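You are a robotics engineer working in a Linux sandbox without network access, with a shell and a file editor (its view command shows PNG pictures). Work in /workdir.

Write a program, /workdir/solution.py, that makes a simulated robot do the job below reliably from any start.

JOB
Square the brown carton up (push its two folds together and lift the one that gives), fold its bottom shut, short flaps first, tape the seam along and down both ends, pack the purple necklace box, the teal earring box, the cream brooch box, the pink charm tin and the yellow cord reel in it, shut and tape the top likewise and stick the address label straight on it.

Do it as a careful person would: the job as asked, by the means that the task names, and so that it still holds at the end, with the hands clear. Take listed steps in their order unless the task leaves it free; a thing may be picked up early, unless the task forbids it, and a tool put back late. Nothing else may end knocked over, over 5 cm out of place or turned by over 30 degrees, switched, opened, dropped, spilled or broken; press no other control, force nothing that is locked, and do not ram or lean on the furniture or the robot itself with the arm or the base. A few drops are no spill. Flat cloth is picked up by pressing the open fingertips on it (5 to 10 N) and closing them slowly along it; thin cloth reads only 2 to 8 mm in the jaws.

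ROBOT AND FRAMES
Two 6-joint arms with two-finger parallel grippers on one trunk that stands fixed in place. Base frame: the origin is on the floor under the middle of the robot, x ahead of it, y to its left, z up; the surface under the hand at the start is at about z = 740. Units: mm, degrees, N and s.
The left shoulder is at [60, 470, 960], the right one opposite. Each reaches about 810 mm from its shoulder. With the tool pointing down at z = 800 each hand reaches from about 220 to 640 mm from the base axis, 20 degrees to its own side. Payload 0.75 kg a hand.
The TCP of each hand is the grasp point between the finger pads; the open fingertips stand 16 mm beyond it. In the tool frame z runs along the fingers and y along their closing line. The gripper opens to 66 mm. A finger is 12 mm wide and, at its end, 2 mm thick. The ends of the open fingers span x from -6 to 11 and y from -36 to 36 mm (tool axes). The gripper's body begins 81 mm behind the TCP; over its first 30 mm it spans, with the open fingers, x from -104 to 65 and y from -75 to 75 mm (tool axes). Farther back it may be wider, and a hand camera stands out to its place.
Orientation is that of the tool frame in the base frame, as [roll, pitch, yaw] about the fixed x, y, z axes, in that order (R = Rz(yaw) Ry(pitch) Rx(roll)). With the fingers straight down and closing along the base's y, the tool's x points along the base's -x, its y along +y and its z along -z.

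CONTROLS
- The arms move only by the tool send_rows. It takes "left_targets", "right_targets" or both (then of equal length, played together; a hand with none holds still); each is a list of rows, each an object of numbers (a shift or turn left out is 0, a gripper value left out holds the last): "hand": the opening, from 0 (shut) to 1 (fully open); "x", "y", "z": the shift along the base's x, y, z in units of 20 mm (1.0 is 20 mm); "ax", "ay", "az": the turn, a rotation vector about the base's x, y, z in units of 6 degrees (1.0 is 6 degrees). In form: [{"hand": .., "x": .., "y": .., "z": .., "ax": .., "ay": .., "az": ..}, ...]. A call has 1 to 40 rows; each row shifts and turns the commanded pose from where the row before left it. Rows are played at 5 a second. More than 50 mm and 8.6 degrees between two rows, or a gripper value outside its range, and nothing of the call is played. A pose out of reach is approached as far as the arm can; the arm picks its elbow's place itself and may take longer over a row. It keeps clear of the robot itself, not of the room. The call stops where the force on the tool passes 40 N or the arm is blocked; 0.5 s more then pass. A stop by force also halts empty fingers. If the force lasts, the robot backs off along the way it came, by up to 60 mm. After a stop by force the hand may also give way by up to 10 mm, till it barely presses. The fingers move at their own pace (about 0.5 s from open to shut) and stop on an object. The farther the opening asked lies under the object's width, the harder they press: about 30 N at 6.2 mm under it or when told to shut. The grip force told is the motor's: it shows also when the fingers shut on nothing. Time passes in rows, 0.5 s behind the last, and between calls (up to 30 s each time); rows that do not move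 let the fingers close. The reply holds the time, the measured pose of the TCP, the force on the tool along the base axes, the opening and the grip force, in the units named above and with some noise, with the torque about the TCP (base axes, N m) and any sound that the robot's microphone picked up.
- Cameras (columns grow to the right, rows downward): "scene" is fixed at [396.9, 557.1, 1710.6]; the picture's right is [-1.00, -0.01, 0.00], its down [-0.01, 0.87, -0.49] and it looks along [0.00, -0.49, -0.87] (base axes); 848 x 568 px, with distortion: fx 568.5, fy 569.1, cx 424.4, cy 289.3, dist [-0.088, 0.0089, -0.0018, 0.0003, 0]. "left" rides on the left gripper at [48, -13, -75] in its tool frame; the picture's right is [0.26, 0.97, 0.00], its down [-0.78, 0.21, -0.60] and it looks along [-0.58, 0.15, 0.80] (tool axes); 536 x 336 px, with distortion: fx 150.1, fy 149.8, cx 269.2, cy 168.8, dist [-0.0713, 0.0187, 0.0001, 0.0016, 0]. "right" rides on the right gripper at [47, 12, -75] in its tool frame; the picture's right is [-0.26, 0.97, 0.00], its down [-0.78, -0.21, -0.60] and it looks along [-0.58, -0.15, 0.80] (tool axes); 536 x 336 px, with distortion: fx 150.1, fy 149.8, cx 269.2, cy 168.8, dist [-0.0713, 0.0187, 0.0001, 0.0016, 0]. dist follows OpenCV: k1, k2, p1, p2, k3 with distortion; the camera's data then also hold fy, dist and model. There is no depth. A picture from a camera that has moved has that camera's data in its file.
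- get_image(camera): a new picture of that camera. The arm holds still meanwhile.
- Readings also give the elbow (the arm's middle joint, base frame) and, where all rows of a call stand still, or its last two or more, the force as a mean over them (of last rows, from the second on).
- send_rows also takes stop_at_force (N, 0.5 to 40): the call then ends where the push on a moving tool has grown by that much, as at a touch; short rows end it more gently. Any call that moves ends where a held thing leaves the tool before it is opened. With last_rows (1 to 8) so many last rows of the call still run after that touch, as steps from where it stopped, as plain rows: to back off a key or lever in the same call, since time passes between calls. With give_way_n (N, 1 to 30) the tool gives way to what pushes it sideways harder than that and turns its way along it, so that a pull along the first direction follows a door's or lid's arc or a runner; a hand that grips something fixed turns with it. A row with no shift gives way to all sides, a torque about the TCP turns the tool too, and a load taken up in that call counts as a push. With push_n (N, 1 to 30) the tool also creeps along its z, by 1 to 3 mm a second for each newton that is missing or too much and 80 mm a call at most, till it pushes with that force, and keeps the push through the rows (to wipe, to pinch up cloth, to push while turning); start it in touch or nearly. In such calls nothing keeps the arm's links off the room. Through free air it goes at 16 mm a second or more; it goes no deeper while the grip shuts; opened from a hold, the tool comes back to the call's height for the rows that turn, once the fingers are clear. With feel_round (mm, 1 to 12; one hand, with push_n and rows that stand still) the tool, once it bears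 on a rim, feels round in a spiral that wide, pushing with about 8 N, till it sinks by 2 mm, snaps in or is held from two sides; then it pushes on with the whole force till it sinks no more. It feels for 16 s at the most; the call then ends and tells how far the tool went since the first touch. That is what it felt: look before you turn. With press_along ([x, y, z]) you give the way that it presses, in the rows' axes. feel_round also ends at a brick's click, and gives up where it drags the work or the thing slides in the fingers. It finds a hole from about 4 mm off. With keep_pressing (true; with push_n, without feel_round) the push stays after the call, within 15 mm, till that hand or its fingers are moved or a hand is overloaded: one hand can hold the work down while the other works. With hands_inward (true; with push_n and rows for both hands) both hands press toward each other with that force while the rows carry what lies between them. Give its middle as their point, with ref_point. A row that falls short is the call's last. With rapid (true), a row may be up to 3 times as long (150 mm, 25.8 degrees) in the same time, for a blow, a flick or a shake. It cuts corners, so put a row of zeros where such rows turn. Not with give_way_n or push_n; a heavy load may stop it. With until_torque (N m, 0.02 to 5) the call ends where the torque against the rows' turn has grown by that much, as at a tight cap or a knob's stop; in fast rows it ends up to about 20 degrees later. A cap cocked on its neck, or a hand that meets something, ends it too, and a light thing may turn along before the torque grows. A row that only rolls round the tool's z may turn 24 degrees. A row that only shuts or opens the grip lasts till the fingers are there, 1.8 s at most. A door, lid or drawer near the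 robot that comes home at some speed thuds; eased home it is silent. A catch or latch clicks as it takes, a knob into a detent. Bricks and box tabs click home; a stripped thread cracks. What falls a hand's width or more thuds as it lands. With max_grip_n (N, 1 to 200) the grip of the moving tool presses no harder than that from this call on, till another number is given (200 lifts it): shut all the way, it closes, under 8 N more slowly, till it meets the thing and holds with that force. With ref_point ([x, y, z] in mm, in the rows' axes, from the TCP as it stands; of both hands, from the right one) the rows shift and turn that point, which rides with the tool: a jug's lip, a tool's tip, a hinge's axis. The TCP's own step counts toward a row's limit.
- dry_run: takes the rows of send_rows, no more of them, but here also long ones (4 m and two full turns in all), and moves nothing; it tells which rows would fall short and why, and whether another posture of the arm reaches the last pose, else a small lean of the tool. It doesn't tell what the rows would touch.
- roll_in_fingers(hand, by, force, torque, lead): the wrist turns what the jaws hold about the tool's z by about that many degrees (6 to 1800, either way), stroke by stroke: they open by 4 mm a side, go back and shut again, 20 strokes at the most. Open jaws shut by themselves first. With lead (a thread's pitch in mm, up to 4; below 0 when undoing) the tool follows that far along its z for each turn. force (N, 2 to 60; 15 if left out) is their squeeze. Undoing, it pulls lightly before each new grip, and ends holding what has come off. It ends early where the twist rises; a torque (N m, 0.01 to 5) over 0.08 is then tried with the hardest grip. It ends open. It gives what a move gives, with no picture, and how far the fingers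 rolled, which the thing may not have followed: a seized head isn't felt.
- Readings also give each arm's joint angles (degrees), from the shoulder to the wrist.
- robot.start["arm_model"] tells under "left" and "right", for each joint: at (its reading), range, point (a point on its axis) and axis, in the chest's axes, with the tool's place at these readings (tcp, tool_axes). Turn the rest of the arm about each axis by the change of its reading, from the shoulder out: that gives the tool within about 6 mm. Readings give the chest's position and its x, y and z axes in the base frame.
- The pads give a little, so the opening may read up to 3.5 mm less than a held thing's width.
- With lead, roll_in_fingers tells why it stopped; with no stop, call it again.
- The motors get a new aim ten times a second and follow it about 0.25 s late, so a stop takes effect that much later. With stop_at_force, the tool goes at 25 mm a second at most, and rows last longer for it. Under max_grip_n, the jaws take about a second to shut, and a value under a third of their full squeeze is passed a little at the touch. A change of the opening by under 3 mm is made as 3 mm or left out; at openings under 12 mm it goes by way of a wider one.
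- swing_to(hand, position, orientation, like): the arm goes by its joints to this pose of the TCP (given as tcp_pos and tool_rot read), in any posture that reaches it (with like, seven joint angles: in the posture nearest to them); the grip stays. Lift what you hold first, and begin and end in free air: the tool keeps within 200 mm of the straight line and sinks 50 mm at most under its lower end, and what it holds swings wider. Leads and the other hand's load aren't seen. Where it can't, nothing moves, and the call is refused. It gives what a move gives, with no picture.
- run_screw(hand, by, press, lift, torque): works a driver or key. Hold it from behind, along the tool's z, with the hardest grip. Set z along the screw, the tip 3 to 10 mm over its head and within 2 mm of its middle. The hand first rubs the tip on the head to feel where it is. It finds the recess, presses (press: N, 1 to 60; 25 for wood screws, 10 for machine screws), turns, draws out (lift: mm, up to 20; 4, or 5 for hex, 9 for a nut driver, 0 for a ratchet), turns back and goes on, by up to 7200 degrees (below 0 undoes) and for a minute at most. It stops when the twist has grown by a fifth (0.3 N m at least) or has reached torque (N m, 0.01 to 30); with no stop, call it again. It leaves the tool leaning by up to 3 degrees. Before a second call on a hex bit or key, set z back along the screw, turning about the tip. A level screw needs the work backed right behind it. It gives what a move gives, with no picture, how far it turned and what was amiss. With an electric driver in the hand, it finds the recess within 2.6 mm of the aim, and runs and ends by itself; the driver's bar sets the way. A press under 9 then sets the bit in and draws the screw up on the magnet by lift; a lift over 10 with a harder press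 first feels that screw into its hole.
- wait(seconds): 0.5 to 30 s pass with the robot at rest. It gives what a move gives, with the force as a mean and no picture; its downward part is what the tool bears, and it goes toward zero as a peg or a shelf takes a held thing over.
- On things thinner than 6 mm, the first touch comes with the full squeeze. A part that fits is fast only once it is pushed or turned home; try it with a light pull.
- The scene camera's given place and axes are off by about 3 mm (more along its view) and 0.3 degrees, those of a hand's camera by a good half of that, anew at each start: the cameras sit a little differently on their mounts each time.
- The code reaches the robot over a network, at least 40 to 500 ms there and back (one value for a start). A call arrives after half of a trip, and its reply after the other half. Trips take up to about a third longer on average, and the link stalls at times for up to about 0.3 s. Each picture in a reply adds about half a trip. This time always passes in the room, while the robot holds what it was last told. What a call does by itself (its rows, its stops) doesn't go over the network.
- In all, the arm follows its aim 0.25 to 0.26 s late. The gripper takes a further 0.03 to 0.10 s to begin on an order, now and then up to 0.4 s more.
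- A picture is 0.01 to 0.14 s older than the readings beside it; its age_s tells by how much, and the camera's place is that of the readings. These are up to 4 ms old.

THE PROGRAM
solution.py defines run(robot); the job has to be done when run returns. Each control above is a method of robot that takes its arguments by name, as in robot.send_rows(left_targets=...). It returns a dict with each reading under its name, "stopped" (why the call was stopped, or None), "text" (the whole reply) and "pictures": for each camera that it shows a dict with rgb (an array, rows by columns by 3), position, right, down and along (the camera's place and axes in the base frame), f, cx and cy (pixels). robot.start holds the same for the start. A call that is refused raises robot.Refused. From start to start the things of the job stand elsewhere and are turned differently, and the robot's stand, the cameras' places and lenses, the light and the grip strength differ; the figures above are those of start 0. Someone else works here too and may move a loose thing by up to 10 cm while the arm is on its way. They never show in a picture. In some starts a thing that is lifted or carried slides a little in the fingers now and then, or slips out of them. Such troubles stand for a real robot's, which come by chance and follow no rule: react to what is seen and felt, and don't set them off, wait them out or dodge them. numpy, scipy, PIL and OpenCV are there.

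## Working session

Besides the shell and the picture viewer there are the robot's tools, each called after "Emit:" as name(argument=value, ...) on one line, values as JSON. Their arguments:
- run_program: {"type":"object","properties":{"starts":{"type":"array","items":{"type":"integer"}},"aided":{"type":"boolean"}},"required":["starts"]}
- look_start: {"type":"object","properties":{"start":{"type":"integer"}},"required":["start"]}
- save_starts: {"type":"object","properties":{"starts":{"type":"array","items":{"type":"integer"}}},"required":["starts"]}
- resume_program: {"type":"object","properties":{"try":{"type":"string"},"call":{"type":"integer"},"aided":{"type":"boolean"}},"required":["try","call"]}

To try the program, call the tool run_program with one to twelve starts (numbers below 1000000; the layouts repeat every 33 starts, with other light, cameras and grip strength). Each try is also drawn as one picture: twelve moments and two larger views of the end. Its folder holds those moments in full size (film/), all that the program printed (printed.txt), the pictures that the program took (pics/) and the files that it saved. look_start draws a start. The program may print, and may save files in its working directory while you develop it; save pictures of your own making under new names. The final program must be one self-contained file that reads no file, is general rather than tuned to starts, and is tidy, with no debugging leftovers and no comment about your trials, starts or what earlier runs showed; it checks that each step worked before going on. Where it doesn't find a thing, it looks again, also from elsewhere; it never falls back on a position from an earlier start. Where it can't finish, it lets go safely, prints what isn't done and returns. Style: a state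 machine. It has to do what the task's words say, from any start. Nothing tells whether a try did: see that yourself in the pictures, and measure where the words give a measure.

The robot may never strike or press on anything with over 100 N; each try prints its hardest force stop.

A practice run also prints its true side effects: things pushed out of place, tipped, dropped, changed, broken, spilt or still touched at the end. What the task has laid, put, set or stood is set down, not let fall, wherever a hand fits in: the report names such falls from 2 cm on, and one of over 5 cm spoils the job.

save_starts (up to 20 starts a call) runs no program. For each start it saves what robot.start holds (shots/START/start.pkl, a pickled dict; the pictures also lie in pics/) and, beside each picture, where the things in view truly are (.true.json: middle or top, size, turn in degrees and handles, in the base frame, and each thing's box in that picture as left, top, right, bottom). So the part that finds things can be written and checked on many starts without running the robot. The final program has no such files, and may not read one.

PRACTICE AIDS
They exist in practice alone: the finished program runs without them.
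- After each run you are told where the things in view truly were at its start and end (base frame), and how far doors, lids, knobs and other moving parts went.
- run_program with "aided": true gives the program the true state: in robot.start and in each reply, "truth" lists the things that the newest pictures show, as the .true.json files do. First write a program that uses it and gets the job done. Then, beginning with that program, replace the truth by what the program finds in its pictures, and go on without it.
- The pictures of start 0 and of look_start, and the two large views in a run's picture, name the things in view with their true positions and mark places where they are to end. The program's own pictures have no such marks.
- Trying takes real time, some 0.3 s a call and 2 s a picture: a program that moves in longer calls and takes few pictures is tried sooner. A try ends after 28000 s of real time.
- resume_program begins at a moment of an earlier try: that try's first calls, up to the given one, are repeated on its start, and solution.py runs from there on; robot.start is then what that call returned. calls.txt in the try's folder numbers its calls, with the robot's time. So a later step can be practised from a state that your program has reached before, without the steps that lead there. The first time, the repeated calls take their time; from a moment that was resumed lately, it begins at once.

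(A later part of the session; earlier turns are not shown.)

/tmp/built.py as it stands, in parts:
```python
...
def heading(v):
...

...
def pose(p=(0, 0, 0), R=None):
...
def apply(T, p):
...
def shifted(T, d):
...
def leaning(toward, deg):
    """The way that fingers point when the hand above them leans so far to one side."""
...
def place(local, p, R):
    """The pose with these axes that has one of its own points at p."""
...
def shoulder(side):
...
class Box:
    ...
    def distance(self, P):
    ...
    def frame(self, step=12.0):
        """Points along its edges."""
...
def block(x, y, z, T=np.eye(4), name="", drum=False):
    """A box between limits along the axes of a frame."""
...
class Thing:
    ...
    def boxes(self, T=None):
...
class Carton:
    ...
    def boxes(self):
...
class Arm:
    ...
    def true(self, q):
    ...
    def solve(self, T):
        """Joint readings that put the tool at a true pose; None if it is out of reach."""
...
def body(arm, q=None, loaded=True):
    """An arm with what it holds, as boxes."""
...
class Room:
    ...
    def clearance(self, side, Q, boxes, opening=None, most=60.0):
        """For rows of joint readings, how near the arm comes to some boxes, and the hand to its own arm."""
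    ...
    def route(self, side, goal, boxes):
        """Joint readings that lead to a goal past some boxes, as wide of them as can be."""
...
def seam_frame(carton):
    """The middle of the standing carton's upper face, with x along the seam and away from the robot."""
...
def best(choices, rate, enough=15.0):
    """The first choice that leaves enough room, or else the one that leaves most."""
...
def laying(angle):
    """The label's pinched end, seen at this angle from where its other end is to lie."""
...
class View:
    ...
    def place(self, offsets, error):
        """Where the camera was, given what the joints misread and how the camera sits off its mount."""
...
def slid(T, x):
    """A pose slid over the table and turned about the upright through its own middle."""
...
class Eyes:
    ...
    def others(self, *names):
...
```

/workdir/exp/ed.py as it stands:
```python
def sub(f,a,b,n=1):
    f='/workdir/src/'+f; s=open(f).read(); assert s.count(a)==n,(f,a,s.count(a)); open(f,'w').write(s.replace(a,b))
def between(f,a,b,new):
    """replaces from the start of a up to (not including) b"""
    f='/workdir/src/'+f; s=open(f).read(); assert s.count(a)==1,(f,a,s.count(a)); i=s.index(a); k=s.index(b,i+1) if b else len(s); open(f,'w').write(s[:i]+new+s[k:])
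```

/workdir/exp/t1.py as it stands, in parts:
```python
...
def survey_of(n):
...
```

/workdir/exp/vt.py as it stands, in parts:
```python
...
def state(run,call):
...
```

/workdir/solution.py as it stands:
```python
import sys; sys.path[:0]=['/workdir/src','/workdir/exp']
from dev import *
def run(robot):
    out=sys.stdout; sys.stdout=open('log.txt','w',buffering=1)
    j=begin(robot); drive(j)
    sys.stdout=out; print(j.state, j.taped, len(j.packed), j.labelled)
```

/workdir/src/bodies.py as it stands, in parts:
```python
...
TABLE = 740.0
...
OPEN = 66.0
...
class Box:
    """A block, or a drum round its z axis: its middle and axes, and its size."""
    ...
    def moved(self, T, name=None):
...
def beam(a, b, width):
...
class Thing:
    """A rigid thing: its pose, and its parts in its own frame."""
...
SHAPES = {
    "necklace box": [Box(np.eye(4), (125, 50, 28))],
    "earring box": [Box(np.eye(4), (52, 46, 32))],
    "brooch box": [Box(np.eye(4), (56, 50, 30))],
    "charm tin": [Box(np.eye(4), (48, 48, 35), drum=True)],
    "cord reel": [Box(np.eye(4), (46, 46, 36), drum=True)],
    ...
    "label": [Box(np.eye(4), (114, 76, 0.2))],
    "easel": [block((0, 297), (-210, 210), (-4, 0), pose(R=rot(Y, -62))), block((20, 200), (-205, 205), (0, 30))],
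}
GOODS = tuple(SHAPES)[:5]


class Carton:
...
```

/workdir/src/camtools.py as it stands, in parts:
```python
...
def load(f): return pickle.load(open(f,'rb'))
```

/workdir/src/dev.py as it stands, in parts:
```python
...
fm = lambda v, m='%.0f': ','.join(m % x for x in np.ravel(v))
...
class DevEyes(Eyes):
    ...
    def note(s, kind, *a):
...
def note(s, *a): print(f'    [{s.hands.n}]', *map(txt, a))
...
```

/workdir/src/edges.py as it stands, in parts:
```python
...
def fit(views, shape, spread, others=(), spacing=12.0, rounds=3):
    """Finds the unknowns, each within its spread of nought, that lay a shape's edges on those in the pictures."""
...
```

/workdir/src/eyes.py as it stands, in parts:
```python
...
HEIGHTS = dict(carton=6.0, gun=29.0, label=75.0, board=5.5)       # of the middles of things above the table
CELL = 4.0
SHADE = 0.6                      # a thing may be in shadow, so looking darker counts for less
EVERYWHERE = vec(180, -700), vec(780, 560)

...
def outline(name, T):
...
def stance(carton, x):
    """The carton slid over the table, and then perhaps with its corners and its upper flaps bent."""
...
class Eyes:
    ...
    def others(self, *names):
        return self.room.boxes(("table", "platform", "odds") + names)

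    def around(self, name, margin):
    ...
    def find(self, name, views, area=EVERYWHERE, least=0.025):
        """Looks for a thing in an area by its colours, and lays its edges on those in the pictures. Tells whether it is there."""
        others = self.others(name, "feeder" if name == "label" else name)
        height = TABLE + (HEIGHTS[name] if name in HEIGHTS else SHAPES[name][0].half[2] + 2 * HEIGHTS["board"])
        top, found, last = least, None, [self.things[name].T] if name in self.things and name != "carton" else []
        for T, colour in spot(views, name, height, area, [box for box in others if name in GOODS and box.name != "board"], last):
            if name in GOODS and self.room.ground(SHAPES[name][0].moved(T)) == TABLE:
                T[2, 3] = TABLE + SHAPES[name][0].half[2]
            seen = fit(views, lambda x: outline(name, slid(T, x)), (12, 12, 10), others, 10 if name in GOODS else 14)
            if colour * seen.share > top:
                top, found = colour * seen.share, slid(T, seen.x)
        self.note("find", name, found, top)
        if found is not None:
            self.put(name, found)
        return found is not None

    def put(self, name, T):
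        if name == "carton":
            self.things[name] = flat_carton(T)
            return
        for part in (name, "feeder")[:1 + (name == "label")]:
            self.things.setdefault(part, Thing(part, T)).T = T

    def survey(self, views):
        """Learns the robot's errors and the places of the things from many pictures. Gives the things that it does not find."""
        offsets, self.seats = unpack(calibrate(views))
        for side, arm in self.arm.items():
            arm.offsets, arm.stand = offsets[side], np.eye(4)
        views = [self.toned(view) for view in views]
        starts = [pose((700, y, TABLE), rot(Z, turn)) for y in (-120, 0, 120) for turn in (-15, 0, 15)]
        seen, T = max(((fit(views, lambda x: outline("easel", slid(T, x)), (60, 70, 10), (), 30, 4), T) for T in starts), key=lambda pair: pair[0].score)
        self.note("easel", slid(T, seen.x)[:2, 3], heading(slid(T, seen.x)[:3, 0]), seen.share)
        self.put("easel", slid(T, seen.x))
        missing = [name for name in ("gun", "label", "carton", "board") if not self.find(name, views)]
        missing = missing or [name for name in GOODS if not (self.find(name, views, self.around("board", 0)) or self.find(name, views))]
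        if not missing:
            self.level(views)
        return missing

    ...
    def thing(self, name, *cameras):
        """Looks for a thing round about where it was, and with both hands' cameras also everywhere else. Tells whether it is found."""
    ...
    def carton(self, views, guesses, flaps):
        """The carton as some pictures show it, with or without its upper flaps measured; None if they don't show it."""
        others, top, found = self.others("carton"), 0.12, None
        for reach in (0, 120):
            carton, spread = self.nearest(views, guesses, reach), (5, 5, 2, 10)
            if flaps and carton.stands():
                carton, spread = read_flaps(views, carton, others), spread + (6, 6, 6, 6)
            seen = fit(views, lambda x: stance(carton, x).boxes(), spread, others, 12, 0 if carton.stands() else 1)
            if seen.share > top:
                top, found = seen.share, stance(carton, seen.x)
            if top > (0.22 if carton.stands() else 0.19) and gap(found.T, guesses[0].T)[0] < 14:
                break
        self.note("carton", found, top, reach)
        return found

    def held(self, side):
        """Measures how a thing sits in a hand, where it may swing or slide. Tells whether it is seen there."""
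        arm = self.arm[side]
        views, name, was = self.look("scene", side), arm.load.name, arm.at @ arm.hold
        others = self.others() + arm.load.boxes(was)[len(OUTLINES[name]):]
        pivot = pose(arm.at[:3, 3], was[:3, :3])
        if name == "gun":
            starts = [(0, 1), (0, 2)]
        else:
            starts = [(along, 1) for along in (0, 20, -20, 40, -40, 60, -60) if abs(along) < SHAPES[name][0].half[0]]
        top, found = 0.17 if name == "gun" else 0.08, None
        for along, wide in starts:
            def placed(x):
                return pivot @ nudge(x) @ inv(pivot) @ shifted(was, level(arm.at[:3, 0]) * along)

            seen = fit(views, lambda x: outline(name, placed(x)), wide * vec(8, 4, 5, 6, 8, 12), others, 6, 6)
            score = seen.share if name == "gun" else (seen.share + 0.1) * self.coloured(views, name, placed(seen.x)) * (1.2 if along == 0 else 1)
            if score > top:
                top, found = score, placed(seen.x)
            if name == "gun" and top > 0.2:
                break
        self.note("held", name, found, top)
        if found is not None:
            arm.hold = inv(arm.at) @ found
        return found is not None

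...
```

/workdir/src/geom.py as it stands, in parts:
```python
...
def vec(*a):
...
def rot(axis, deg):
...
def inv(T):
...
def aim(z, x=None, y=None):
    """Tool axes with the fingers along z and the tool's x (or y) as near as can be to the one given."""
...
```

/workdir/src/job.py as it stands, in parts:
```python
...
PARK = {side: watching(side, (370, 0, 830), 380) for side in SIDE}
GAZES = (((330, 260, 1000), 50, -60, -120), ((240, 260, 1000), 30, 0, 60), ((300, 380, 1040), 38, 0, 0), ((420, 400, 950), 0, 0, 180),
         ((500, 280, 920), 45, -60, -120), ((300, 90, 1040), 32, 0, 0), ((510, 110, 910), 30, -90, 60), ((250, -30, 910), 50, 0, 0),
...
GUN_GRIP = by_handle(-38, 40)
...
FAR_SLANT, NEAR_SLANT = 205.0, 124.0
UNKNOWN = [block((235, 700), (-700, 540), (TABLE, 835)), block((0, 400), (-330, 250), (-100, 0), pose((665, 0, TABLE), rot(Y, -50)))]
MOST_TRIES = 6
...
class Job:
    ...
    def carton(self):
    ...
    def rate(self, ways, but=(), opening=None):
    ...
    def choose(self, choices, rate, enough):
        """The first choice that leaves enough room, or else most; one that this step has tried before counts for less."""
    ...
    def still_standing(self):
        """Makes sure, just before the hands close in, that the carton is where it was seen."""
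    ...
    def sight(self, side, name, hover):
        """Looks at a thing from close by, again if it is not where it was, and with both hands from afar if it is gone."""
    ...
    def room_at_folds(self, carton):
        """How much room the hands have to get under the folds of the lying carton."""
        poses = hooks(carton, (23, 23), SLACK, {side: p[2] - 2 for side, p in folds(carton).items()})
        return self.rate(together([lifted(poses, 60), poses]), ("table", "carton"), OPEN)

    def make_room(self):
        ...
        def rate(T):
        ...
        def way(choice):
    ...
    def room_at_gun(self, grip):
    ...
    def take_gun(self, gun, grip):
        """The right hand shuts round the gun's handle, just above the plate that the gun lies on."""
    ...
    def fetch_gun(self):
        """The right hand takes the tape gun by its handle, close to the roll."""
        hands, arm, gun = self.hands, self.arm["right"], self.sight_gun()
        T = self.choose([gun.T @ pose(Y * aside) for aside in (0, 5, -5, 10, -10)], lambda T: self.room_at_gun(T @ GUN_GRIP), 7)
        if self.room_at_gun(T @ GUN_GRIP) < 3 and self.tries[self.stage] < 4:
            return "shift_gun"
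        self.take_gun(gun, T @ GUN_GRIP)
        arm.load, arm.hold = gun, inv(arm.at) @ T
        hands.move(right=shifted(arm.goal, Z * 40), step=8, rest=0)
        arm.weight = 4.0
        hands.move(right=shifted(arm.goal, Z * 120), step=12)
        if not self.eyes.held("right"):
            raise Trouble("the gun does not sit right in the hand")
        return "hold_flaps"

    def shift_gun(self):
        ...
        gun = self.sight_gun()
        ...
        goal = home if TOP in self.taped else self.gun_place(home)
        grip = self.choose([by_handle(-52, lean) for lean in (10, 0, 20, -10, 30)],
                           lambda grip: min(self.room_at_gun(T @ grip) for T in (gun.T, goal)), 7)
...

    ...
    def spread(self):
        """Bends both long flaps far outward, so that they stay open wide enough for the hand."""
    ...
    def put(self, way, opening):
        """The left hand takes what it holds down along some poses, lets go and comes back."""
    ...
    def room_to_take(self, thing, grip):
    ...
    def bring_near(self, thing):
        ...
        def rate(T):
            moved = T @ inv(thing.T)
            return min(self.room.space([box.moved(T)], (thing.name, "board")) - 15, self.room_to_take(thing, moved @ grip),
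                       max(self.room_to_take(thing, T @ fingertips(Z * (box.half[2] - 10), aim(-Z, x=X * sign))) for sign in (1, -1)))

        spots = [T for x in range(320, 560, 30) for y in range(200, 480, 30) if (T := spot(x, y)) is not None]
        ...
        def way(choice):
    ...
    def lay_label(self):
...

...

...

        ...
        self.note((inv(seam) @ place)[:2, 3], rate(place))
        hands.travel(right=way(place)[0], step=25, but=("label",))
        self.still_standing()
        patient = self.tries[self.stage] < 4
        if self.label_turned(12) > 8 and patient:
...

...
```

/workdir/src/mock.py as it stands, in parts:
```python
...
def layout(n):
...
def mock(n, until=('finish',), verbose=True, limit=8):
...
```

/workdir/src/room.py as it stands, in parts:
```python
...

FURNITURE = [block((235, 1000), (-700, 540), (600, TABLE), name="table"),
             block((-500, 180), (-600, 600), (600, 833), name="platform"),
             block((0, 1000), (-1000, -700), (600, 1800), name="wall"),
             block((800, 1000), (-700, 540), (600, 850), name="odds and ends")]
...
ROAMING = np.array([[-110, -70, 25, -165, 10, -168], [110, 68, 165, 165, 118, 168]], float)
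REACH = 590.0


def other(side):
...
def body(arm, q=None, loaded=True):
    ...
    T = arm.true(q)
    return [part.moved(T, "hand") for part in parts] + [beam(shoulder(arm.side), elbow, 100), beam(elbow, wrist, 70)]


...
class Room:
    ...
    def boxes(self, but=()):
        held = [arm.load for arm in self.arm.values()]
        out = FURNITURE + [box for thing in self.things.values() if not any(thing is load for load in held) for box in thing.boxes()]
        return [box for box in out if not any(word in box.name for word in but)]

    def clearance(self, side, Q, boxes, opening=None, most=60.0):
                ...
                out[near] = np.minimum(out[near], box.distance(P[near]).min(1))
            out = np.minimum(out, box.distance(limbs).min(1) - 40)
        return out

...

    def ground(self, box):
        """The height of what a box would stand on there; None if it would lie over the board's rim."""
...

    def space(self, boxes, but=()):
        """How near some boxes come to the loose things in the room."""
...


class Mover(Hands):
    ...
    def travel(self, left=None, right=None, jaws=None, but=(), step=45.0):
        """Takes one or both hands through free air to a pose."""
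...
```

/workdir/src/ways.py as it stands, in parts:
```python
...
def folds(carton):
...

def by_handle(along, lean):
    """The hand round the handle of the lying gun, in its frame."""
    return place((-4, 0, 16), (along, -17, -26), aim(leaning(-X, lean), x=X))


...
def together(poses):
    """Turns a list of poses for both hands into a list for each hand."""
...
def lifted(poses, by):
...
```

```bash
cd /workdir/exp; cat > t3.py <<'E'
from vt import *
j=state('107_start27',813); arm=j.arm['right']; seam=seam_frame(j.carton); place_=seam@pose(Y*26,rot(Z,180))
T=place_@shifted(laying(70),Z*40)@inv(j.pinched); q=arm.solve(T)
r=j.room.route('right',q,j.room.boxes(('label',))+body(j.arm['left']))
Q=np.array(j.hands.spread({'right':r},25)['right']); print(len(Q),[fm(x) for x in [arm.aimed]+r])
for k in range(0,len(Q),4):
    A=arm.true(Q[k]); L=A@j.pinched; P=Box(L,(114,76,1)).frame()
    print(k,fm(A[:3,3]),'%.0f'%j.room.clearance('right',Q[k],j.carton.boxes())[0],'label %.0f'%min(b.distance(P).min() for b in j.carton.boxes()), 'low %.0f'%P[:,2].min())
E
python3 t3.py; sed -n '812,819p' ../runs/107_start27/calls.txt; cd ..; python3 mont.py m 2 0.7 runs/107_start27/0802s*.png runs/107_start27/0816s*.png
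```

```text
37 ['5,-20,153,-89,24,-7', '39,26,85,56,65,152']
0 370,-532,927 60 label 323 low 851
4 391,-515,928 60 label 321 low 842
8 407,-485,923 60 label 306 low 827
12 418,-441,915 60 label 257 low 809
16 423,-385,908 60 label 175 low 794
20 422,-317,905 60 label 95 low 789
24 414,-242,911 60 label 14 low 798
28 401,-164,927 60 label -1 low 823
32 382,-88,955 60 label 20 low 864
36 365,-37,982 60 label 70 low 914
812 1574.9 s get_image
813 1575.9 s send_rows
814 1584.0 s send_rows
815 1585.1 s wait
816 1585.2 s get_image
817 1585.5 s get_image
818 1585.8 s get_image
819 1591.6 s send_rows
```

View /workdir/v/m.png

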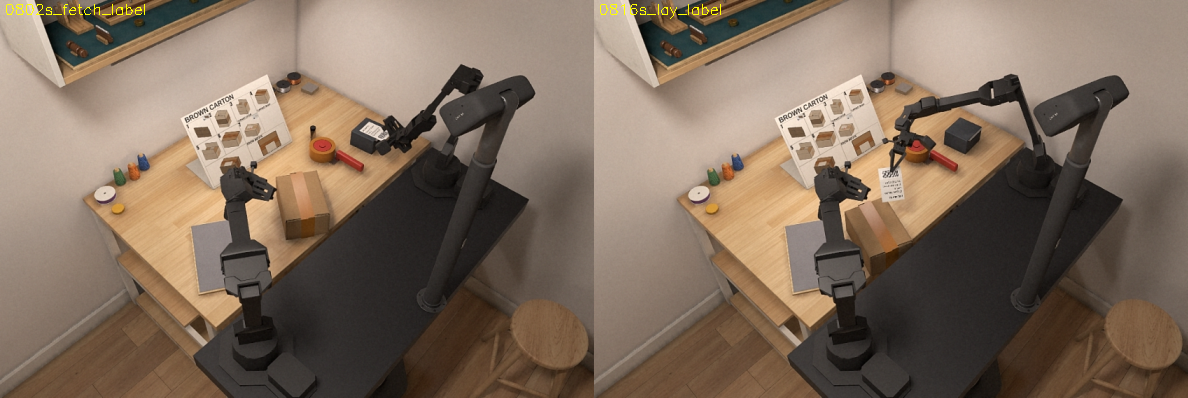

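```bash
cd /workdir/exp; cat > t4.py <<'E'
from t1 import *
for n in (9,11,13,15,18,22,24,27,28,31,32):
    e=survey_of(n); oth=e.others('wall','unknown'); t=time.time()
    shape=lambda x:[Box(pose((675+x[0],-70+x[1],TABLE-15)),(850,1200,30))]
    s=fit(e.vs,shape,(75,95),oth,30,4); t=time.time()-t
    x0=s.x
    sh2=lambda x:[block((250+x0[0]+x[0],1100+x0[0]+x[1]),(-670+x0[1]+x[2],530+x0[1]+x[3]),(TABLE-30,TABLE),pose((400,0,0),rot(Z,x[4]))@pose((-400,0,0)))]
    s2=fit(e.vs,sh2,(15,60,25,25,1.5),oth,30,4); b=sh2(s2.x)[0]
    print(n,'near %.0f left %.0f share %.2f %.1fs'%(250+x0[0],530+x0[1],s.share,t), fm(s2.x,'%.1f'),'size',fm(2*b.half[:2]),'%.2f'%s2.share)
E
python3 t4.py
```

```text
9 near 246 left 521 share 0.29 0.2s -0.0,-52.9,-7.2,0.7,-0.1 size 797,1208 0.36
11 near 299 left 574 share 0.21 0.2s 0.1,-48.6,-15.9,0.4,-0.2 size 801,1216 0.27
13 near 246 left 468 share 0.20 0.2s -0.0,-50.9,-1.7,3.6,-0.5 size 799,1205 0.35
15 near 243 left 574 share 0.29 0.2s -0.0,-42.2,-9.8,0.1,0.0 size 808,1210 0.35
18 near 199 left 574 share 0.19 0.2s -0.0,-51.6,-7.3,-0.0,0.1 size 798,1207 0.27
22 near 248 left 522 share 0.26 0.2s -0.0,-56.6,-9.9,0.1,-0.0 size 793,1210 0.34
24 near 252 left 466 share 0.15 0.2s -1.3,-52.5,-5.6,2.6,-0.5 size 799,1208 0.38
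27 near 246 left 472 share 0.16 0.2s 0.7,-45.0,-7.4,-0.7,-0.4 size 804,1207 0.29
28 near 298 left 527 share 0.15 0.3s -2.3,-55.1,-12.9,-1.1,0.5 size 797,1212 0.35
31 near 243 left 573 share 0.22 0.2s -0.5,-51.6,-13.7,1.2,-0.3 size 799,1215 0.40
32 near 244 left 579 share 0.08 0.1s -0.1,21.9,-2.4,-1.2,0.3 size 872,1201 0.11
```

```bash
cd /workdir/src; cat > /tmp/e3.py <<'E'
from ed import *
sub('bodies.py','''(0, 30))],
}''','''(0, 30))],
    "table": [block((0, 800), (-600, 600), (-30, 0))],
    "side wall": [block((-700, 800), (-900, -610), (-140, 1000))],
    "odds and ends": [block((555, 800), (-600, 600), (0, 110))],
}''')
between('room.py','FURNITURE = [','LEVER =','''PLATFORM = block((-500, 180), (-600, 600), (600, 833), name="platform")
''')
sub('room.py','out = FURNITURE + [box','out = [PLATFORM] + [box')
sub('room.py','''            out = np.minimum(out, box.distance(limbs).min(1) - 40)''','''            out = np.minimum(out, (box.distance(limbs) - (GIRTH if box.name != "hand" else 40)).min(1))''')
sub('room.py','''REACH = 590.0
''','''REACH = 590.0
GIRTH = np.r_[85, np.full(12, 40)]          # the radius of the arm at its elbow, and elsewhere
''')
sub('room.py','''+ [beam(shoulder(arm.side), elbow, 100), beam(elbow, wrist, 70)]''','''+ [beam(shoulder(arm.side), elbow, 100), beam(elbow, wrist, 70)]''')
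between('room.py','    def ground(self','    def space(self','''    def inset(self, name, P):
        """How far points lie inside the rim of the table or the board, as seen from above."""
        top = self.things[name].boxes()[0]
        return (top.half[:2] - np.abs(apply(inv(top.T), P)[:, :2])).min(1)

    def ground(self, box):
        """The height of what a box would stand on there; None if it would lie over a rim."""
        on_board, on_table = (self.inset(name, box.frame()) > 5 for name in ("board", "table"))
        return TABLE + 2 * SHAPES["board"][0].half[2] if on_board.all() else TABLE if on_table.all() and not on_board.any() else None

''')
sub('eyes.py','''        for part in (name, "feeder")[:1 + (name == "label")]:''','''        for part in (name, *GOES_WITH.get(name, ())):''')
sub('eyes.py','''self.others(name, "feeder" if name == "label" else name)''','''self.others(name, *GOES_WITH.get(name, ()))''')
sub('eyes.py','''CELL = 4.0
''','''GOES_WITH = {"label": ("feeder",), "table": ("side wall", "odds and ends")}
CELL = 4.0
''')
sub('eyes.py','''        missing = [name for name in ("gun", "label", "carton", "board") if not self.find(name, views)]
''','''        T = pose((250, -75, TABLE))
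        seen = fit(views, lambda x: outline("table", slid(T, x)), (90, 100, 2), self.others(), 30, 4)
        self.note("table", slid(T, seen.x)[:2, 3], heading(slid(T, seen.x)[:3, 0]), seen.share)
        self.put("table", slid(T, seen.x))
        missing = ["table"] * (seen.share < 0.1) + [name for name in ("gun", "label", "carton", "board") if not self.find(name, views)]
''')
sub('eyes.py','["table"] * (seen.share < 0.1)','["table"] * int(seen.share < 0.1)')
sub('eyes.py','''        return self.room.boxes(("table", "platform", "odds") + names)
''','''        """What may hide some things."""
        held = [box for arm in self.arm.values() if arm.load and arm.load.name not in names for box in arm.load.boxes(arm.at @ arm.hold)]
        return self.room.boxes(("table", "platform", "odds", "side wall") + names) + held
''')
sub('eyes.py','others = self.others() + arm.load.boxes(was)','others = self.others(name) + arm.load.boxes(was)')
sub('eyes.py','''            if seen.share > top:
                top, found = seen.share, stance(carton, seen.x)''','''            if seen.share > top * (1.15 if found else 1):
                top, found = seen.share, stance(carton, seen.x)''')
sub('eyes.py','EVERYWHERE = vec(180, -700), vec(780, 560)','EVERYWHERE = vec(180, -730), vec(820, 600)')
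sub('job.py','((240, 260, 1000), 30, 0, 60), ((300, 380, 1040), 38, 0, 0)','((255, 235, 1000), 30, 0, 60), ((370, 380, 1040), 38, 0, 0)')
sub('job.py','''UNKNOWN = [block((235, 700), (-700, 540), (TABLE, 835)), block((0, 400), (-330, 250), (-100, 0), pose((665, 0, TABLE), rot(Y, -50)))]''',
'''UNKNOWN = [block((180, 800), (-750, 600), (600, 835)), block((-500, 1000), (-900, -620), (600, 1800)),
           block((0, 400), (-330, 250), (-100, 0), pose((665, 0, TABLE), rot(Y, -50)))]     # where things may stand before they are seen''')
sub('job.py','''        return self.rate(together([lifted(poses, 60), poses]), ("table", "carton"), OPEN)
''','''        inset = self.room.inset("table", np.array(list(folds(carton).values()))).min()
        return min(inset - 45, self.rate(together([lifted(poses, 60), poses]), ("table", "carton"), OPEN))
''')
sub('job.py','''            return min(self.room.space([box.moved(T)], (thing.name, "board")) - 15, self.room_to_take(thing, moved @ grip),
''','''            return min(self.room.space([box.moved(T)], (thing.name, "board")) - 15, self.room_to_take(thing, moved @ grip),
                       self.room.inset("table", box.moved(T).frame()).min() - 10,
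''')
sub('job.py','''        hands.travel(right=way(place)[0], step=25, but=("label",))
        self.still_standing()
''','''        arm.load, arm.hold = Thing("label", place, [Box(np.eye(4), (120, 100, 50))]), self.pinched
        hands.travel(right=way(place)[0], step=25, but=("label",))
        self.still_standing()
        arm.load = None
''')
sub('ways.py','''def by_handle(along, lean):
    """The hand round the handle of the lying gun, in its frame."""
    return place((-4, 0, 16), (along, -17, -26), aim(leaning(-X, lean), x=X))''','''def by_handle(along, lean, turn=0.0, aside=0.0):
    """The hand round the handle of the lying gun, in its frame."""
    return place((-4, 0, 16), (along, aside - 17, -26), rot(Z, turn) @ aim(leaning(-X, lean), x=X))''')
sub('job.py','''        T = self.choose([gun.T @ pose(Y * aside) for aside in (0, 5, -5, 10, -10)], lambda T: self.room_at_gun(T @ GUN_GRIP), 7)
        if self.room_at_gun(T @ GUN_GRIP) < 3 and self.tries[self.stage] < 4:
            return "shift_gun"
        self.take_gun(gun, T @ GUN_GRIP)
        arm.load, arm.hold = gun, inv(arm.at) @ T
''','''        grip = self.choose([gun.T @ by_handle(-38, 40, turn, aside) for turn in (0, 6, -6) for aside in (0, 5, -5, 10, -10)], self.room_at_gun, 7)
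        if self.room_at_gun(grip) < 1 and self.tries[self.stage] < 4:
            return "shift_gun"
        self.take_gun(gun, grip)
        arm.load, arm.hold = gun, inv(arm.at) @ grip @ inv(GUN_GRIP)
''')
sub('job.py','''[by_handle(-52, lean) for lean in (10, 0, 20, -10, 30)]''','''[by_handle(-54, lean, turn) for turn in (0, 180) for lean in (10, 0, 20, -10)]''')
E
PYTHONPATH=../exp python3 /tmp/e3.py; grep -n FURNITURE *.py; cd ../exp; cat > t5.py <<'E'
from t1 import *
for n in range(32):
    e=survey_of(n); T=pose((250,-75,TABLE)); s=fit(e.vs, lambda x: outline("table", slid(T, x)), (90, 100, 2), [b for b in e.others() if b.name=='easel'], 30, 4); T=slid(T,s.x)
    print(n,fm(T[:2,3]),'%.1f %.2f'%(s.x[2],s.share),end=' | ')
    f=f'/workdir/layouts/{n}.pkl'; th=pickle.load(open(f,'rb'))
    for k in ('table','side wall','odds and ends'): th[k]=Thing(k,T)
    th['gun'].parts=SHAPES['gun']; pickle.dump(th,open(f,'wb'))
E
python3 t5.py
```

```text
0 250,-76 0.2 0.30 | 1 252,-75 0.3 0.29 | 2 247,-71 1.0 0.25 | 3 250,-28 0.0 0.28 | 4 295,-126 0.2 0.28 | 5 243,-75 0.2 0.31 | 6 249,-75 0.4 0.24 | 7 238,-75 0.1 0.27 | 8 305,-25 0.2 0.32 | 9 246,-78 -0.1 0.30 | 10 253,-74 0.4 0.29 | 11 299,-25 -0.2 0.23 | 12 249,-27 -0.4 0.28 | 13 245,-128 -0.5 0.31 | 14 245,-24 0.5 0.31 | 15 243,-26 0.0 0.29 | 16 251,-79 -0.3 0.32 | 17 251,-74 0.6 0.28 | 18 199,-26 0.1 0.23 | 19 242,-73 0.2 0.29 | 20 247,-77 -0.4 0.26 | 21 248,-75 0.1 0.30 | 22 248,-78 -0.0 0.23 | 23 248,-76 0.1 0.31 | 24 249,-130 -0.5 0.33 | 25 249,-76 -0.1 0.27 | 26 249,-75 0.5 0.28 | 27 246,-128 -0.4 0.23 | 28 297,-75 0.5 0.29 | 29 239,-74 0.5 0.26 | 30 249,-25 0.3 0.26 | 31 243,-25 -0.3 0.32 | 
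```

```bash
cd /workdir/src
cat > ../exp/mockall.sh <<'E'
#!/bin/bash
cd /workdir/src; export OMP_NUM_THREADS=1 OPENBLAS_NUM_THREADS=1
python3 mock.py "range(0,${1:-33},2)" ${2:-finish} > /tmp/ma.txt 2>&1 &
python3 mock.py "range(1,${1:-33},2)" ${2:-finish} > /tmp/mb.txt 2>&1; wait
cat /tmp/ma.txt /tmp/mb.txt | sort -n -s | grep "TROUBLE\|LOOP\|Error\|: -" | uniq | cut -c1-130
E
chmod +x ../exp/mockall.sh; ../exp/mockall.sh 32
```

```text
4 stand_upright {'ease l': 2, 'platform l': -2} 
4 stow_goods {'ease l': -2} 
8 survey {'ease r': -1} 
10 survey {'ease r': -6} 
13 take_goods {'board l': -2} 
14 flip {'gun r': -2} 
18 flip {'gun r': -4} 
27 fetch_gun {'ease r': -4} 
28 survey {'ease r': -5} 
30 flip {'gun r': -4} 
```

```bash
cd /workdir/src; NOTE=1 python3 mock.py "[27]" flip v | grep -v "roll" | tail -14 | cut -c1-140; NOTE=1 python3 mock.py "[13]" stow_goods v | tail -7 | cut -c1-140; python3 - <<'E'
from mock import *
th=layout(27); print(fm(th['gun'].T[:2,3]),heading(th['gun'].T[:3,0]))
E
```

```text
27 check {} 0.1s cpu, 2 s
      chose 6 14.2
27 fold_long {} 0.8s cpu, 36 s
27 check {} 0.1s cpu, 4 s
      chose 8 7.8
      gun 20 7.5
27 fetch_gun {'ease r': -4} 0.3s cpu, 16 s
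27 hold_flaps {} 0.2s cpu, 12 s
27 tape_far_end {} 0.6s cpu, 27 s
27 tape_seam {} 1.1s cpu, 34 s
27 tape_near_end {} 0.5s cpu, 21 s
      astray 0.0 15.4
27 return_gun {} 0.8s cpu, 17 s
27 check {} 0.2s cpu, 6 s
13 check {} 0.1s cpu, 4 s
      bring near necklace box -0.2,0.4,-0.9 7.4 320.0,260.0,754.0 4.7
13 take_goods {'board l': -2} 0.5s cpu, 12 s
13 shift_goods {} 0.5s cpu, 12 s
13 check {} 0.1s cpu, 3 s
      chose 1 5.4
13 take_goods {} 0.4s cpu, 15 s
485,-357 15.377429872278014
```

```bash
cd /workdir/src; cat > /tmp/e4.py <<'E'
from ed import *
between('job.py','    def room_at_gun(self','    def take_gun(self','''    def room_at_gun(self, grip):
        return min(self.rate({"right": [shifted(grip, Z * up)]}, ("gun", "table"), OPEN) + up for up in (0, 160))

    def sight_gun(self):
        def hover(gun):
            poses = [shifted(gun.T @ by_handle(-38, 40, turn), Z * 130) for turn in (0, -20, 20, -45, 45, -90, 90)]
            return best(poses, lambda T: self.rate({"right": [T]}), 0)[0]

        return self.sight("right", "gun", hover)

''')
E
PYTHONPATH=../exp python3 /tmp/e4.py; NOTE=1 python3 mock.py "[27]" flip v | grep -v "roll" | tail -10 | cut -c1-140; cd ..; cp src/stub.txt solution.py
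```

```text
      chose 8 7.8
      gun 20 7.5
27 fetch_gun {'ease r': -1} 0.4s cpu, 21 s
27 hold_flaps {} 0.1s cpu, 12 s
27 tape_far_end {} 0.6s cpu, 27 s
27 tape_seam {} 1.1s cpu, 34 s
27 tape_near_end {} 0.5s cpu, 21 s
      astray 0.0 15.4
27 return_gun {} 0.7s cpu, 17 s
27 check {} 0.2s cpu, 6 s
```

Emit:
run_program(starts=[65,46,60,33,35,36,37,38,39,40,41,43], aided=true)

```text
start 65: the program ran to its end; ended at 1482 s after 867 calls; force stops 0; side effects: none; picture: runs/108_start65/film.png
truly, at the start (base frame, mm): brown carton middle [380.0, 70.0, 742.0], turned -68.0 degrees; purple necklace box middle [459.0, 483.0, 765.0], turned 22.0 degrees; brown carton inside top [338.0, 53.0, 818.0], turned -68.0 degrees; teal earring box middle [458.0, 372.0, 767.0], turned 22.0 degrees; cream brooch box middle [543.0, 412.0, 766.0], turned 22.0 degrees; pink charm tin middle [501.0, 282.0, 768.0], turned 25.0 degrees; yellow cord reel middle [586.0, 322.0, 769.0], turned 25.0 degrees; address label middle [361.0, -402.0, 815.0], turned -92.0 degrees; grey project board middle [504.0, 388.0, 745.0], turned 25.0 degrees; brown carton left top flap middle [445.0, 135.0, 748.0], turned to 0.0 degrees (shut 90.0, open 0.0); brown carton front bottom flap middle [297.0, 36.0, 742.0], turned to 0.0 degrees (shut 90.0, open 0.0); brown carton left bottom flap middle [288.0, 70.0, 748.0], turned to 0.0 degrees (shut 90.0, open 0.0); brown carton back bottom flap middle [355.0, -102.0, 751.0], turned to 0.0 degrees (shut 90.0, open 0.0); brown carton left wall middle [366.0, 103.0, 748.0], turned to 2.0 degrees (shut 90.0, open 0.0); brown carton front top flap middle [462.0, 104.0, 742.0], turned to 0.0 degrees (shut 90.0, open 0.0); brown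 carton back wall middle [437.0, -68.0, 751.0], turned to 178.0 degrees (shut 90.0, open 0.0)
truly, at the end (base frame, mm): brown carton middle [306.0, -40.0, 792.0], turned 144.0 degrees; purple necklace box middle [373.0, 12.0, 761.0], turned 55.0 degrees; brown carton inside top [351.0, 23.0, 748.0], turned 144.0 degrees; teal earring box middle [344.0, 68.0, 762.0], turned -126.0 degrees; cream brooch box middle [306.0, 15.0, 762.0], turned -126.0 degrees; pink charm tin middle [365.0, 48.0, 793.0], turned 81.0 degrees; yellow cord reel middle [586.0, 322.0, 769.0], turned 25.0 degrees; address label middle [361.0, -402.0, 815.0], turned -92.0 degrees; brown carton right top flap middle [257.0, 89.0, 877.0], turned to 0.4 degrees (shut 90.0, open 0.0); brown carton back top flap middle [411.0, 118.0, 857.0], turned to -68.2 degrees (shut 90.0, open 0.0); brown carton front top flap middle [285.0, -69.0, 857.0], turned to -69.3 degrees (shut 90.0, open 0.0); brown carton left top flap middle [439.0, -41.0, 877.0], turned to 0.0 degrees (shut 90.0, open 0.0); brown carton right wall middle [257.0, 90.0, 792.0], turned to 87.4 degrees (shut 90.0, open 0.0); brown carton back wall middle [390.0, 89.0, 792.0], turned to 92.6 degrees (shut 90.0, open 0.0); label feeder middle [387.0, -403.0, 777.0], turned -92.0 degrees; red tape gun middle [450.0, -246.0, 769.0], turned -1.0 degrees
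truly, parts that move: brown carton left top flap turns from 90 (shut) to 0 (open) degrees: 0 at the start, 0 to 0 on the way, 0 at the end; brown carton front bottom flap turns from 90 (shut) to 0 (open) degrees: 0 at the start, -1.5 to 90.5 on the way, 90.3 at the end; brown carton left bottom flap turns from 90 (shut) to 0 (open) degrees: 0 at the start, -1.4 to 160 on the way, 90 at the end; brown carton back bottom flap turns from 90 (shut) to 0 (open) degrees: 0 at the start, -1.6 to 90.6 on the way, 90.3 at the end; brown carton left wall turns from 90 (shut) to 0 (open) degrees: 2 at the start, 2 to 135 on the way, 87.4 at the end; brown carton front top flap turns from 90 (shut) to 0 (open) degrees: 0 at the start, -117 to 3.1 on the way, -69.3 at the end; brown carton back wall turns from 90 (shut) to 0 (open) degrees: 178 at the start, 45 to 178 on the way, 92.6 at the end; brown carton back top flap turns from 90 (shut) to 0 (open) degrees: 0 at the start, -115.2 to 4.8 on the way, -68.2 at the end
None [-1] 4 False

start 46: the program ran to its end; ended at 1065 s after 531 calls; force stops 1, the hardest at 40 N; side effects: none; picture: runs/108_start46/film.png
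truly, at the start (base frame, mm): purple necklace box middle [709.0, 307.0, 765.0], turned -75.0 degrees; brown carton inside top [380.0, 13.0, 818.0], turned -93.0 degrees; teal earring box middle [599.0, 322.0, 767.0], turned -75.0 degrees; cream brooch box middle [628.0, 233.0, 766.0], turned -75.0 degrees; pink charm tin middle [504.0, 292.0, 768.0], turned -72.0 degrees; yellow cord reel middle [533.0, 202.0, 769.0], turned -72.0 degrees; address label middle [393.0, -562.0, 815.0], turned -56.0 degrees; brown carton back bottom flap middle [328.0, -135.0, 751.0], turned to 0.0 degrees (shut 90.0, open 0.0); brown carton back wall middle [417.0, -139.0, 751.0], turned to 178.0 degrees (shut 90.0, open 0.0); brown carton left bottom flap middle [341.0, 50.0, 748.0], turned to 0.0 degrees (shut 90.0, open 0.0); brown carton front bottom flap middle [336.0, 15.0, 742.0], turned to 0.0 degrees (shut 90.0, open 0.0); brown carton left wall middle [426.0, 46.0, 748.0], turned to 2.0 degrees (shut 90.0, open 0.0); brown carton left top flap middle [511.0, 41.0, 748.0], turned to 0.0 degrees (shut 90.0, open 0.0); brown carton back top flap middle [505.0, -144.0, 751.0], turned to 0.0 degrees (shut 90.0, open 0.0); grey project board middle [609.0, 275.0, 745.0], turned -72.0 degrees; brown carton front top flap middle [513.0, 6.0, 742.0], turned to 0.0 degrees (shut 90.0, open 0.0)
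truly, at the end (base frame, mm): brown carton middle [322.0, -47.0, 792.0], turned 146.0 degrees; purple necklace box middle [719.0, 305.0, 765.0], turned -76.0 degrees; brown carton inside top [365.0, 16.0, 748.0], turned 146.0 degrees; teal earring box middle [601.0, 322.0, 767.0], turned -75.0 degrees; cream brooch box middle [629.0, 233.0, 766.0], turned -75.0 degrees; pink charm tin middle [506.0, 292.0, 768.0], turned -72.0 degrees; yellow cord reel middle [534.0, 202.0, 769.0], turned -72.0 degrees; address label middle [393.0, -562.0, 815.0], turned -56.0 degrees; brown carton right top flap middle [270.0, 81.0, 877.0], turned to 0.7 degrees (shut 90.0, open 0.0); brown carton front top flap middle [301.0, -76.0, 857.0], turned to -69.3 degrees (shut 90.0, open 0.0); brown carton back top flap middle [424.0, 113.0, 856.0], turned to -70.6 degrees (shut 90.0, open 0.0); brown carton left top flap middle [455.0, -45.0, 877.0], turned to 0.0 degrees (shut 90.0, open 0.0); brown carton right wall middle [270.0, 82.0, 792.0], turned to 87.5 degrees (shut 90.0, open 0.0); brown carton back wall middle [403.0, 83.0, 792.0], turned to 92.5 degrees (shut 90.0, open 0.0); red tape gun middle [437.0, -343.0, 769.0], turned 8.0 degrees; brown carton left wall middle [455.0, -45.0, 792.0], turned to 87.5 degrees (shut 90.0, open 0.0)
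truly, parts that move: brown carton back bottom flap turns from 90 (shut) to 0 (open) degrees: 0 at the start, -1.7 to 90.6 on the way, 90.4 at the end; brown carton back wall turns from 90 (shut) to 0 (open) degrees: 178 at the start, 45 to 178 on the way, 92.5 at the end; brown carton left bottom flap turns from 90 (shut) to 0 (open) degrees: 0 at the start, -1.1 to 159.5 on the way, 92.2 at the end; brown carton front bottom flap turns from 90 (shut) to 0 (open) degrees: 0 at the start, -1.7 to 90.4 on the way, 90.2 at the end; brown carton left wall turns from 90 (shut) to 0 (open) degrees: 2 at the start, 2 to 135 on the way, 87.5 at the end; brown carton left top flap turns from 90 (shut) to 0 (open) degrees: 0 at the start, 0 to 0 on the way, 0 at the end; brown carton back top flap turns from 90 (shut) to 0 (open) degrees: 0 at the start, -118.8 to 3 on the way, -70.6 at the end; brown carton front top flap turns from 90 (shut) to 0 (open) degrees: 0 at the start, -116.8 to 3.7 on the way, -69.3 at the end
None [-1] 0 False

start 60: the program ran to its end; ended at 1813 s after 803 calls; force stops 0; side effects: none; picture: runs/108_start60/film.png
truly, at the start (base frame, mm): brown carton middle [437.0, -24.0, 742.0], turned -77.0 degrees; purple necklace box middle [358.0, 336.0, 765.0], turned 54.0 degrees; brown carton inside top [393.0, -34.0, 818.0], turned -77.0 degrees; teal earring box middle [415.0, 241.0, 767.0], turned 54.0 degrees; cream brooch box middle [467.0, 319.0, 766.0], turned 54.0 degrees; pink charm tin middle [499.0, 186.0, 768.0], turned 57.0 degrees; yellow cord reel middle [550.0, 264.0, 769.0], turned 57.0 degrees; address label middle [410.0, -547.0, 815.0], turned -84.0 degrees; brown carton front bottom flap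 middle [350.0, -44.0, 742.0], turned to 0.0 degrees (shut 90.0, open 0.0); brown carton left bottom flap middle [346.0, -9.0, 748.0], turned to 0.0 degrees (shut 90.0, open 0.0); brown carton back bottom flap middle [384.0, -190.0, 751.0], turned to 0.0 degrees (shut 90.0, open 0.0); brown carton left wall middle [429.0, 11.0, 748.0], turned to 2.0 degrees (shut 90.0, open 0.0); brown carton back wall middle [470.0, -170.0, 751.0], turned to 178.0 degrees (shut 90.0, open 0.0); brown carton left top flap middle [511.0, 30.0, 748.0], turned to 0.0 degrees (shut 90.0, open 0.0); brown carton front top flap middle [523.0, -4.0, 742.0], turned to 0.0 degrees (shut 90.0, open 0.0); brown carton back top flap middle [557.0, -150.0, 751.0], turned to 0.0 degrees (shut 90.0, open 0.0)
truly, at the end (base frame, mm): brown carton middle [326.0, -111.0, 792.0], turned 144.0 degrees; address label middle [387.0, -29.0, 845.0], turned 54.0 degrees; brown carton front top flap middle [349.0, -80.0, 843.0], turned to 90.1 degrees (shut 90.0, open 0.0); brown carton left top flap middle [428.0, -92.0, 836.0], turned to 94.3 degrees (shut 90.0, open 0.0); brown carton back top flap middle [389.0, -14.0, 843.0], turned to 90.4 degrees (shut 90.0, open 0.0); brown carton right top flap middle [310.0, -2.0, 836.0], turned to 95.2 degrees (shut 90.0, open 0.0); brown carton left wall middle [459.0, -113.0, 792.0], turned to 87.5 degrees (shut 90.0, open 0.0); grey project board middle [446.0, 278.0, 745.0], turned 57.0 degrees; brown carton right wall middle [279.0, 19.0, 792.0], turned to 87.5 degrees (shut 90.0, open 0.0); brown carton back wall middle [412.0, 17.0, 792.0], turned to 92.5 degrees (shut 90.0, open 0.0); red tape gun middle [496.0, -354.0, 769.0], turned 0.0 degrees
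truly, parts that move: brown carton front bottom flap turns from 90 (shut) to 0 (open) degrees: 0 at the start, -1.5 to 90.5 on the way, 90 at the end; brown carton left bottom flap turns from 90 (shut) to 0 (open) degrees: 0 at the start, -1 to 161 on the way, 89.7 at the end; brown carton back bottom flap turns from 90 (shut) to 0 (open) degrees: 0 at the start, -1 to 90.5 on the way, 90.2 at the end; brown carton left wall turns from 90 (shut) to 0 (open) degrees: 2 at the start, 2 to 135 on the way, 87.5 at the end; brown carton back wall turns from 90 (shut) to 0 (open) degrees: 178 at the start, 45 to 178 on the way, 92.5 at the end; brown carton left top flap turns from 90 (shut) to 0 (open) degrees: 0 at the start, 0 to 158.2 on the way, 94.3 at the end; brown carton front top flap turns from 90 (shut) to 0 (open) degrees: 0 at the start, -112 to 90.3 on the way, 90.1 at the end; brown carton back top flap turns from 90 (shut) to 0 (open) degrees: 0 at the start, -118.3 to 90.5 on the way, 90.4 at the end
None [-1, 1] 5 True

start 33: the program ran to its end; ended at 1657 s after 810 calls; force stops 0; side effects: none; picture: runs/108_start33/film.png
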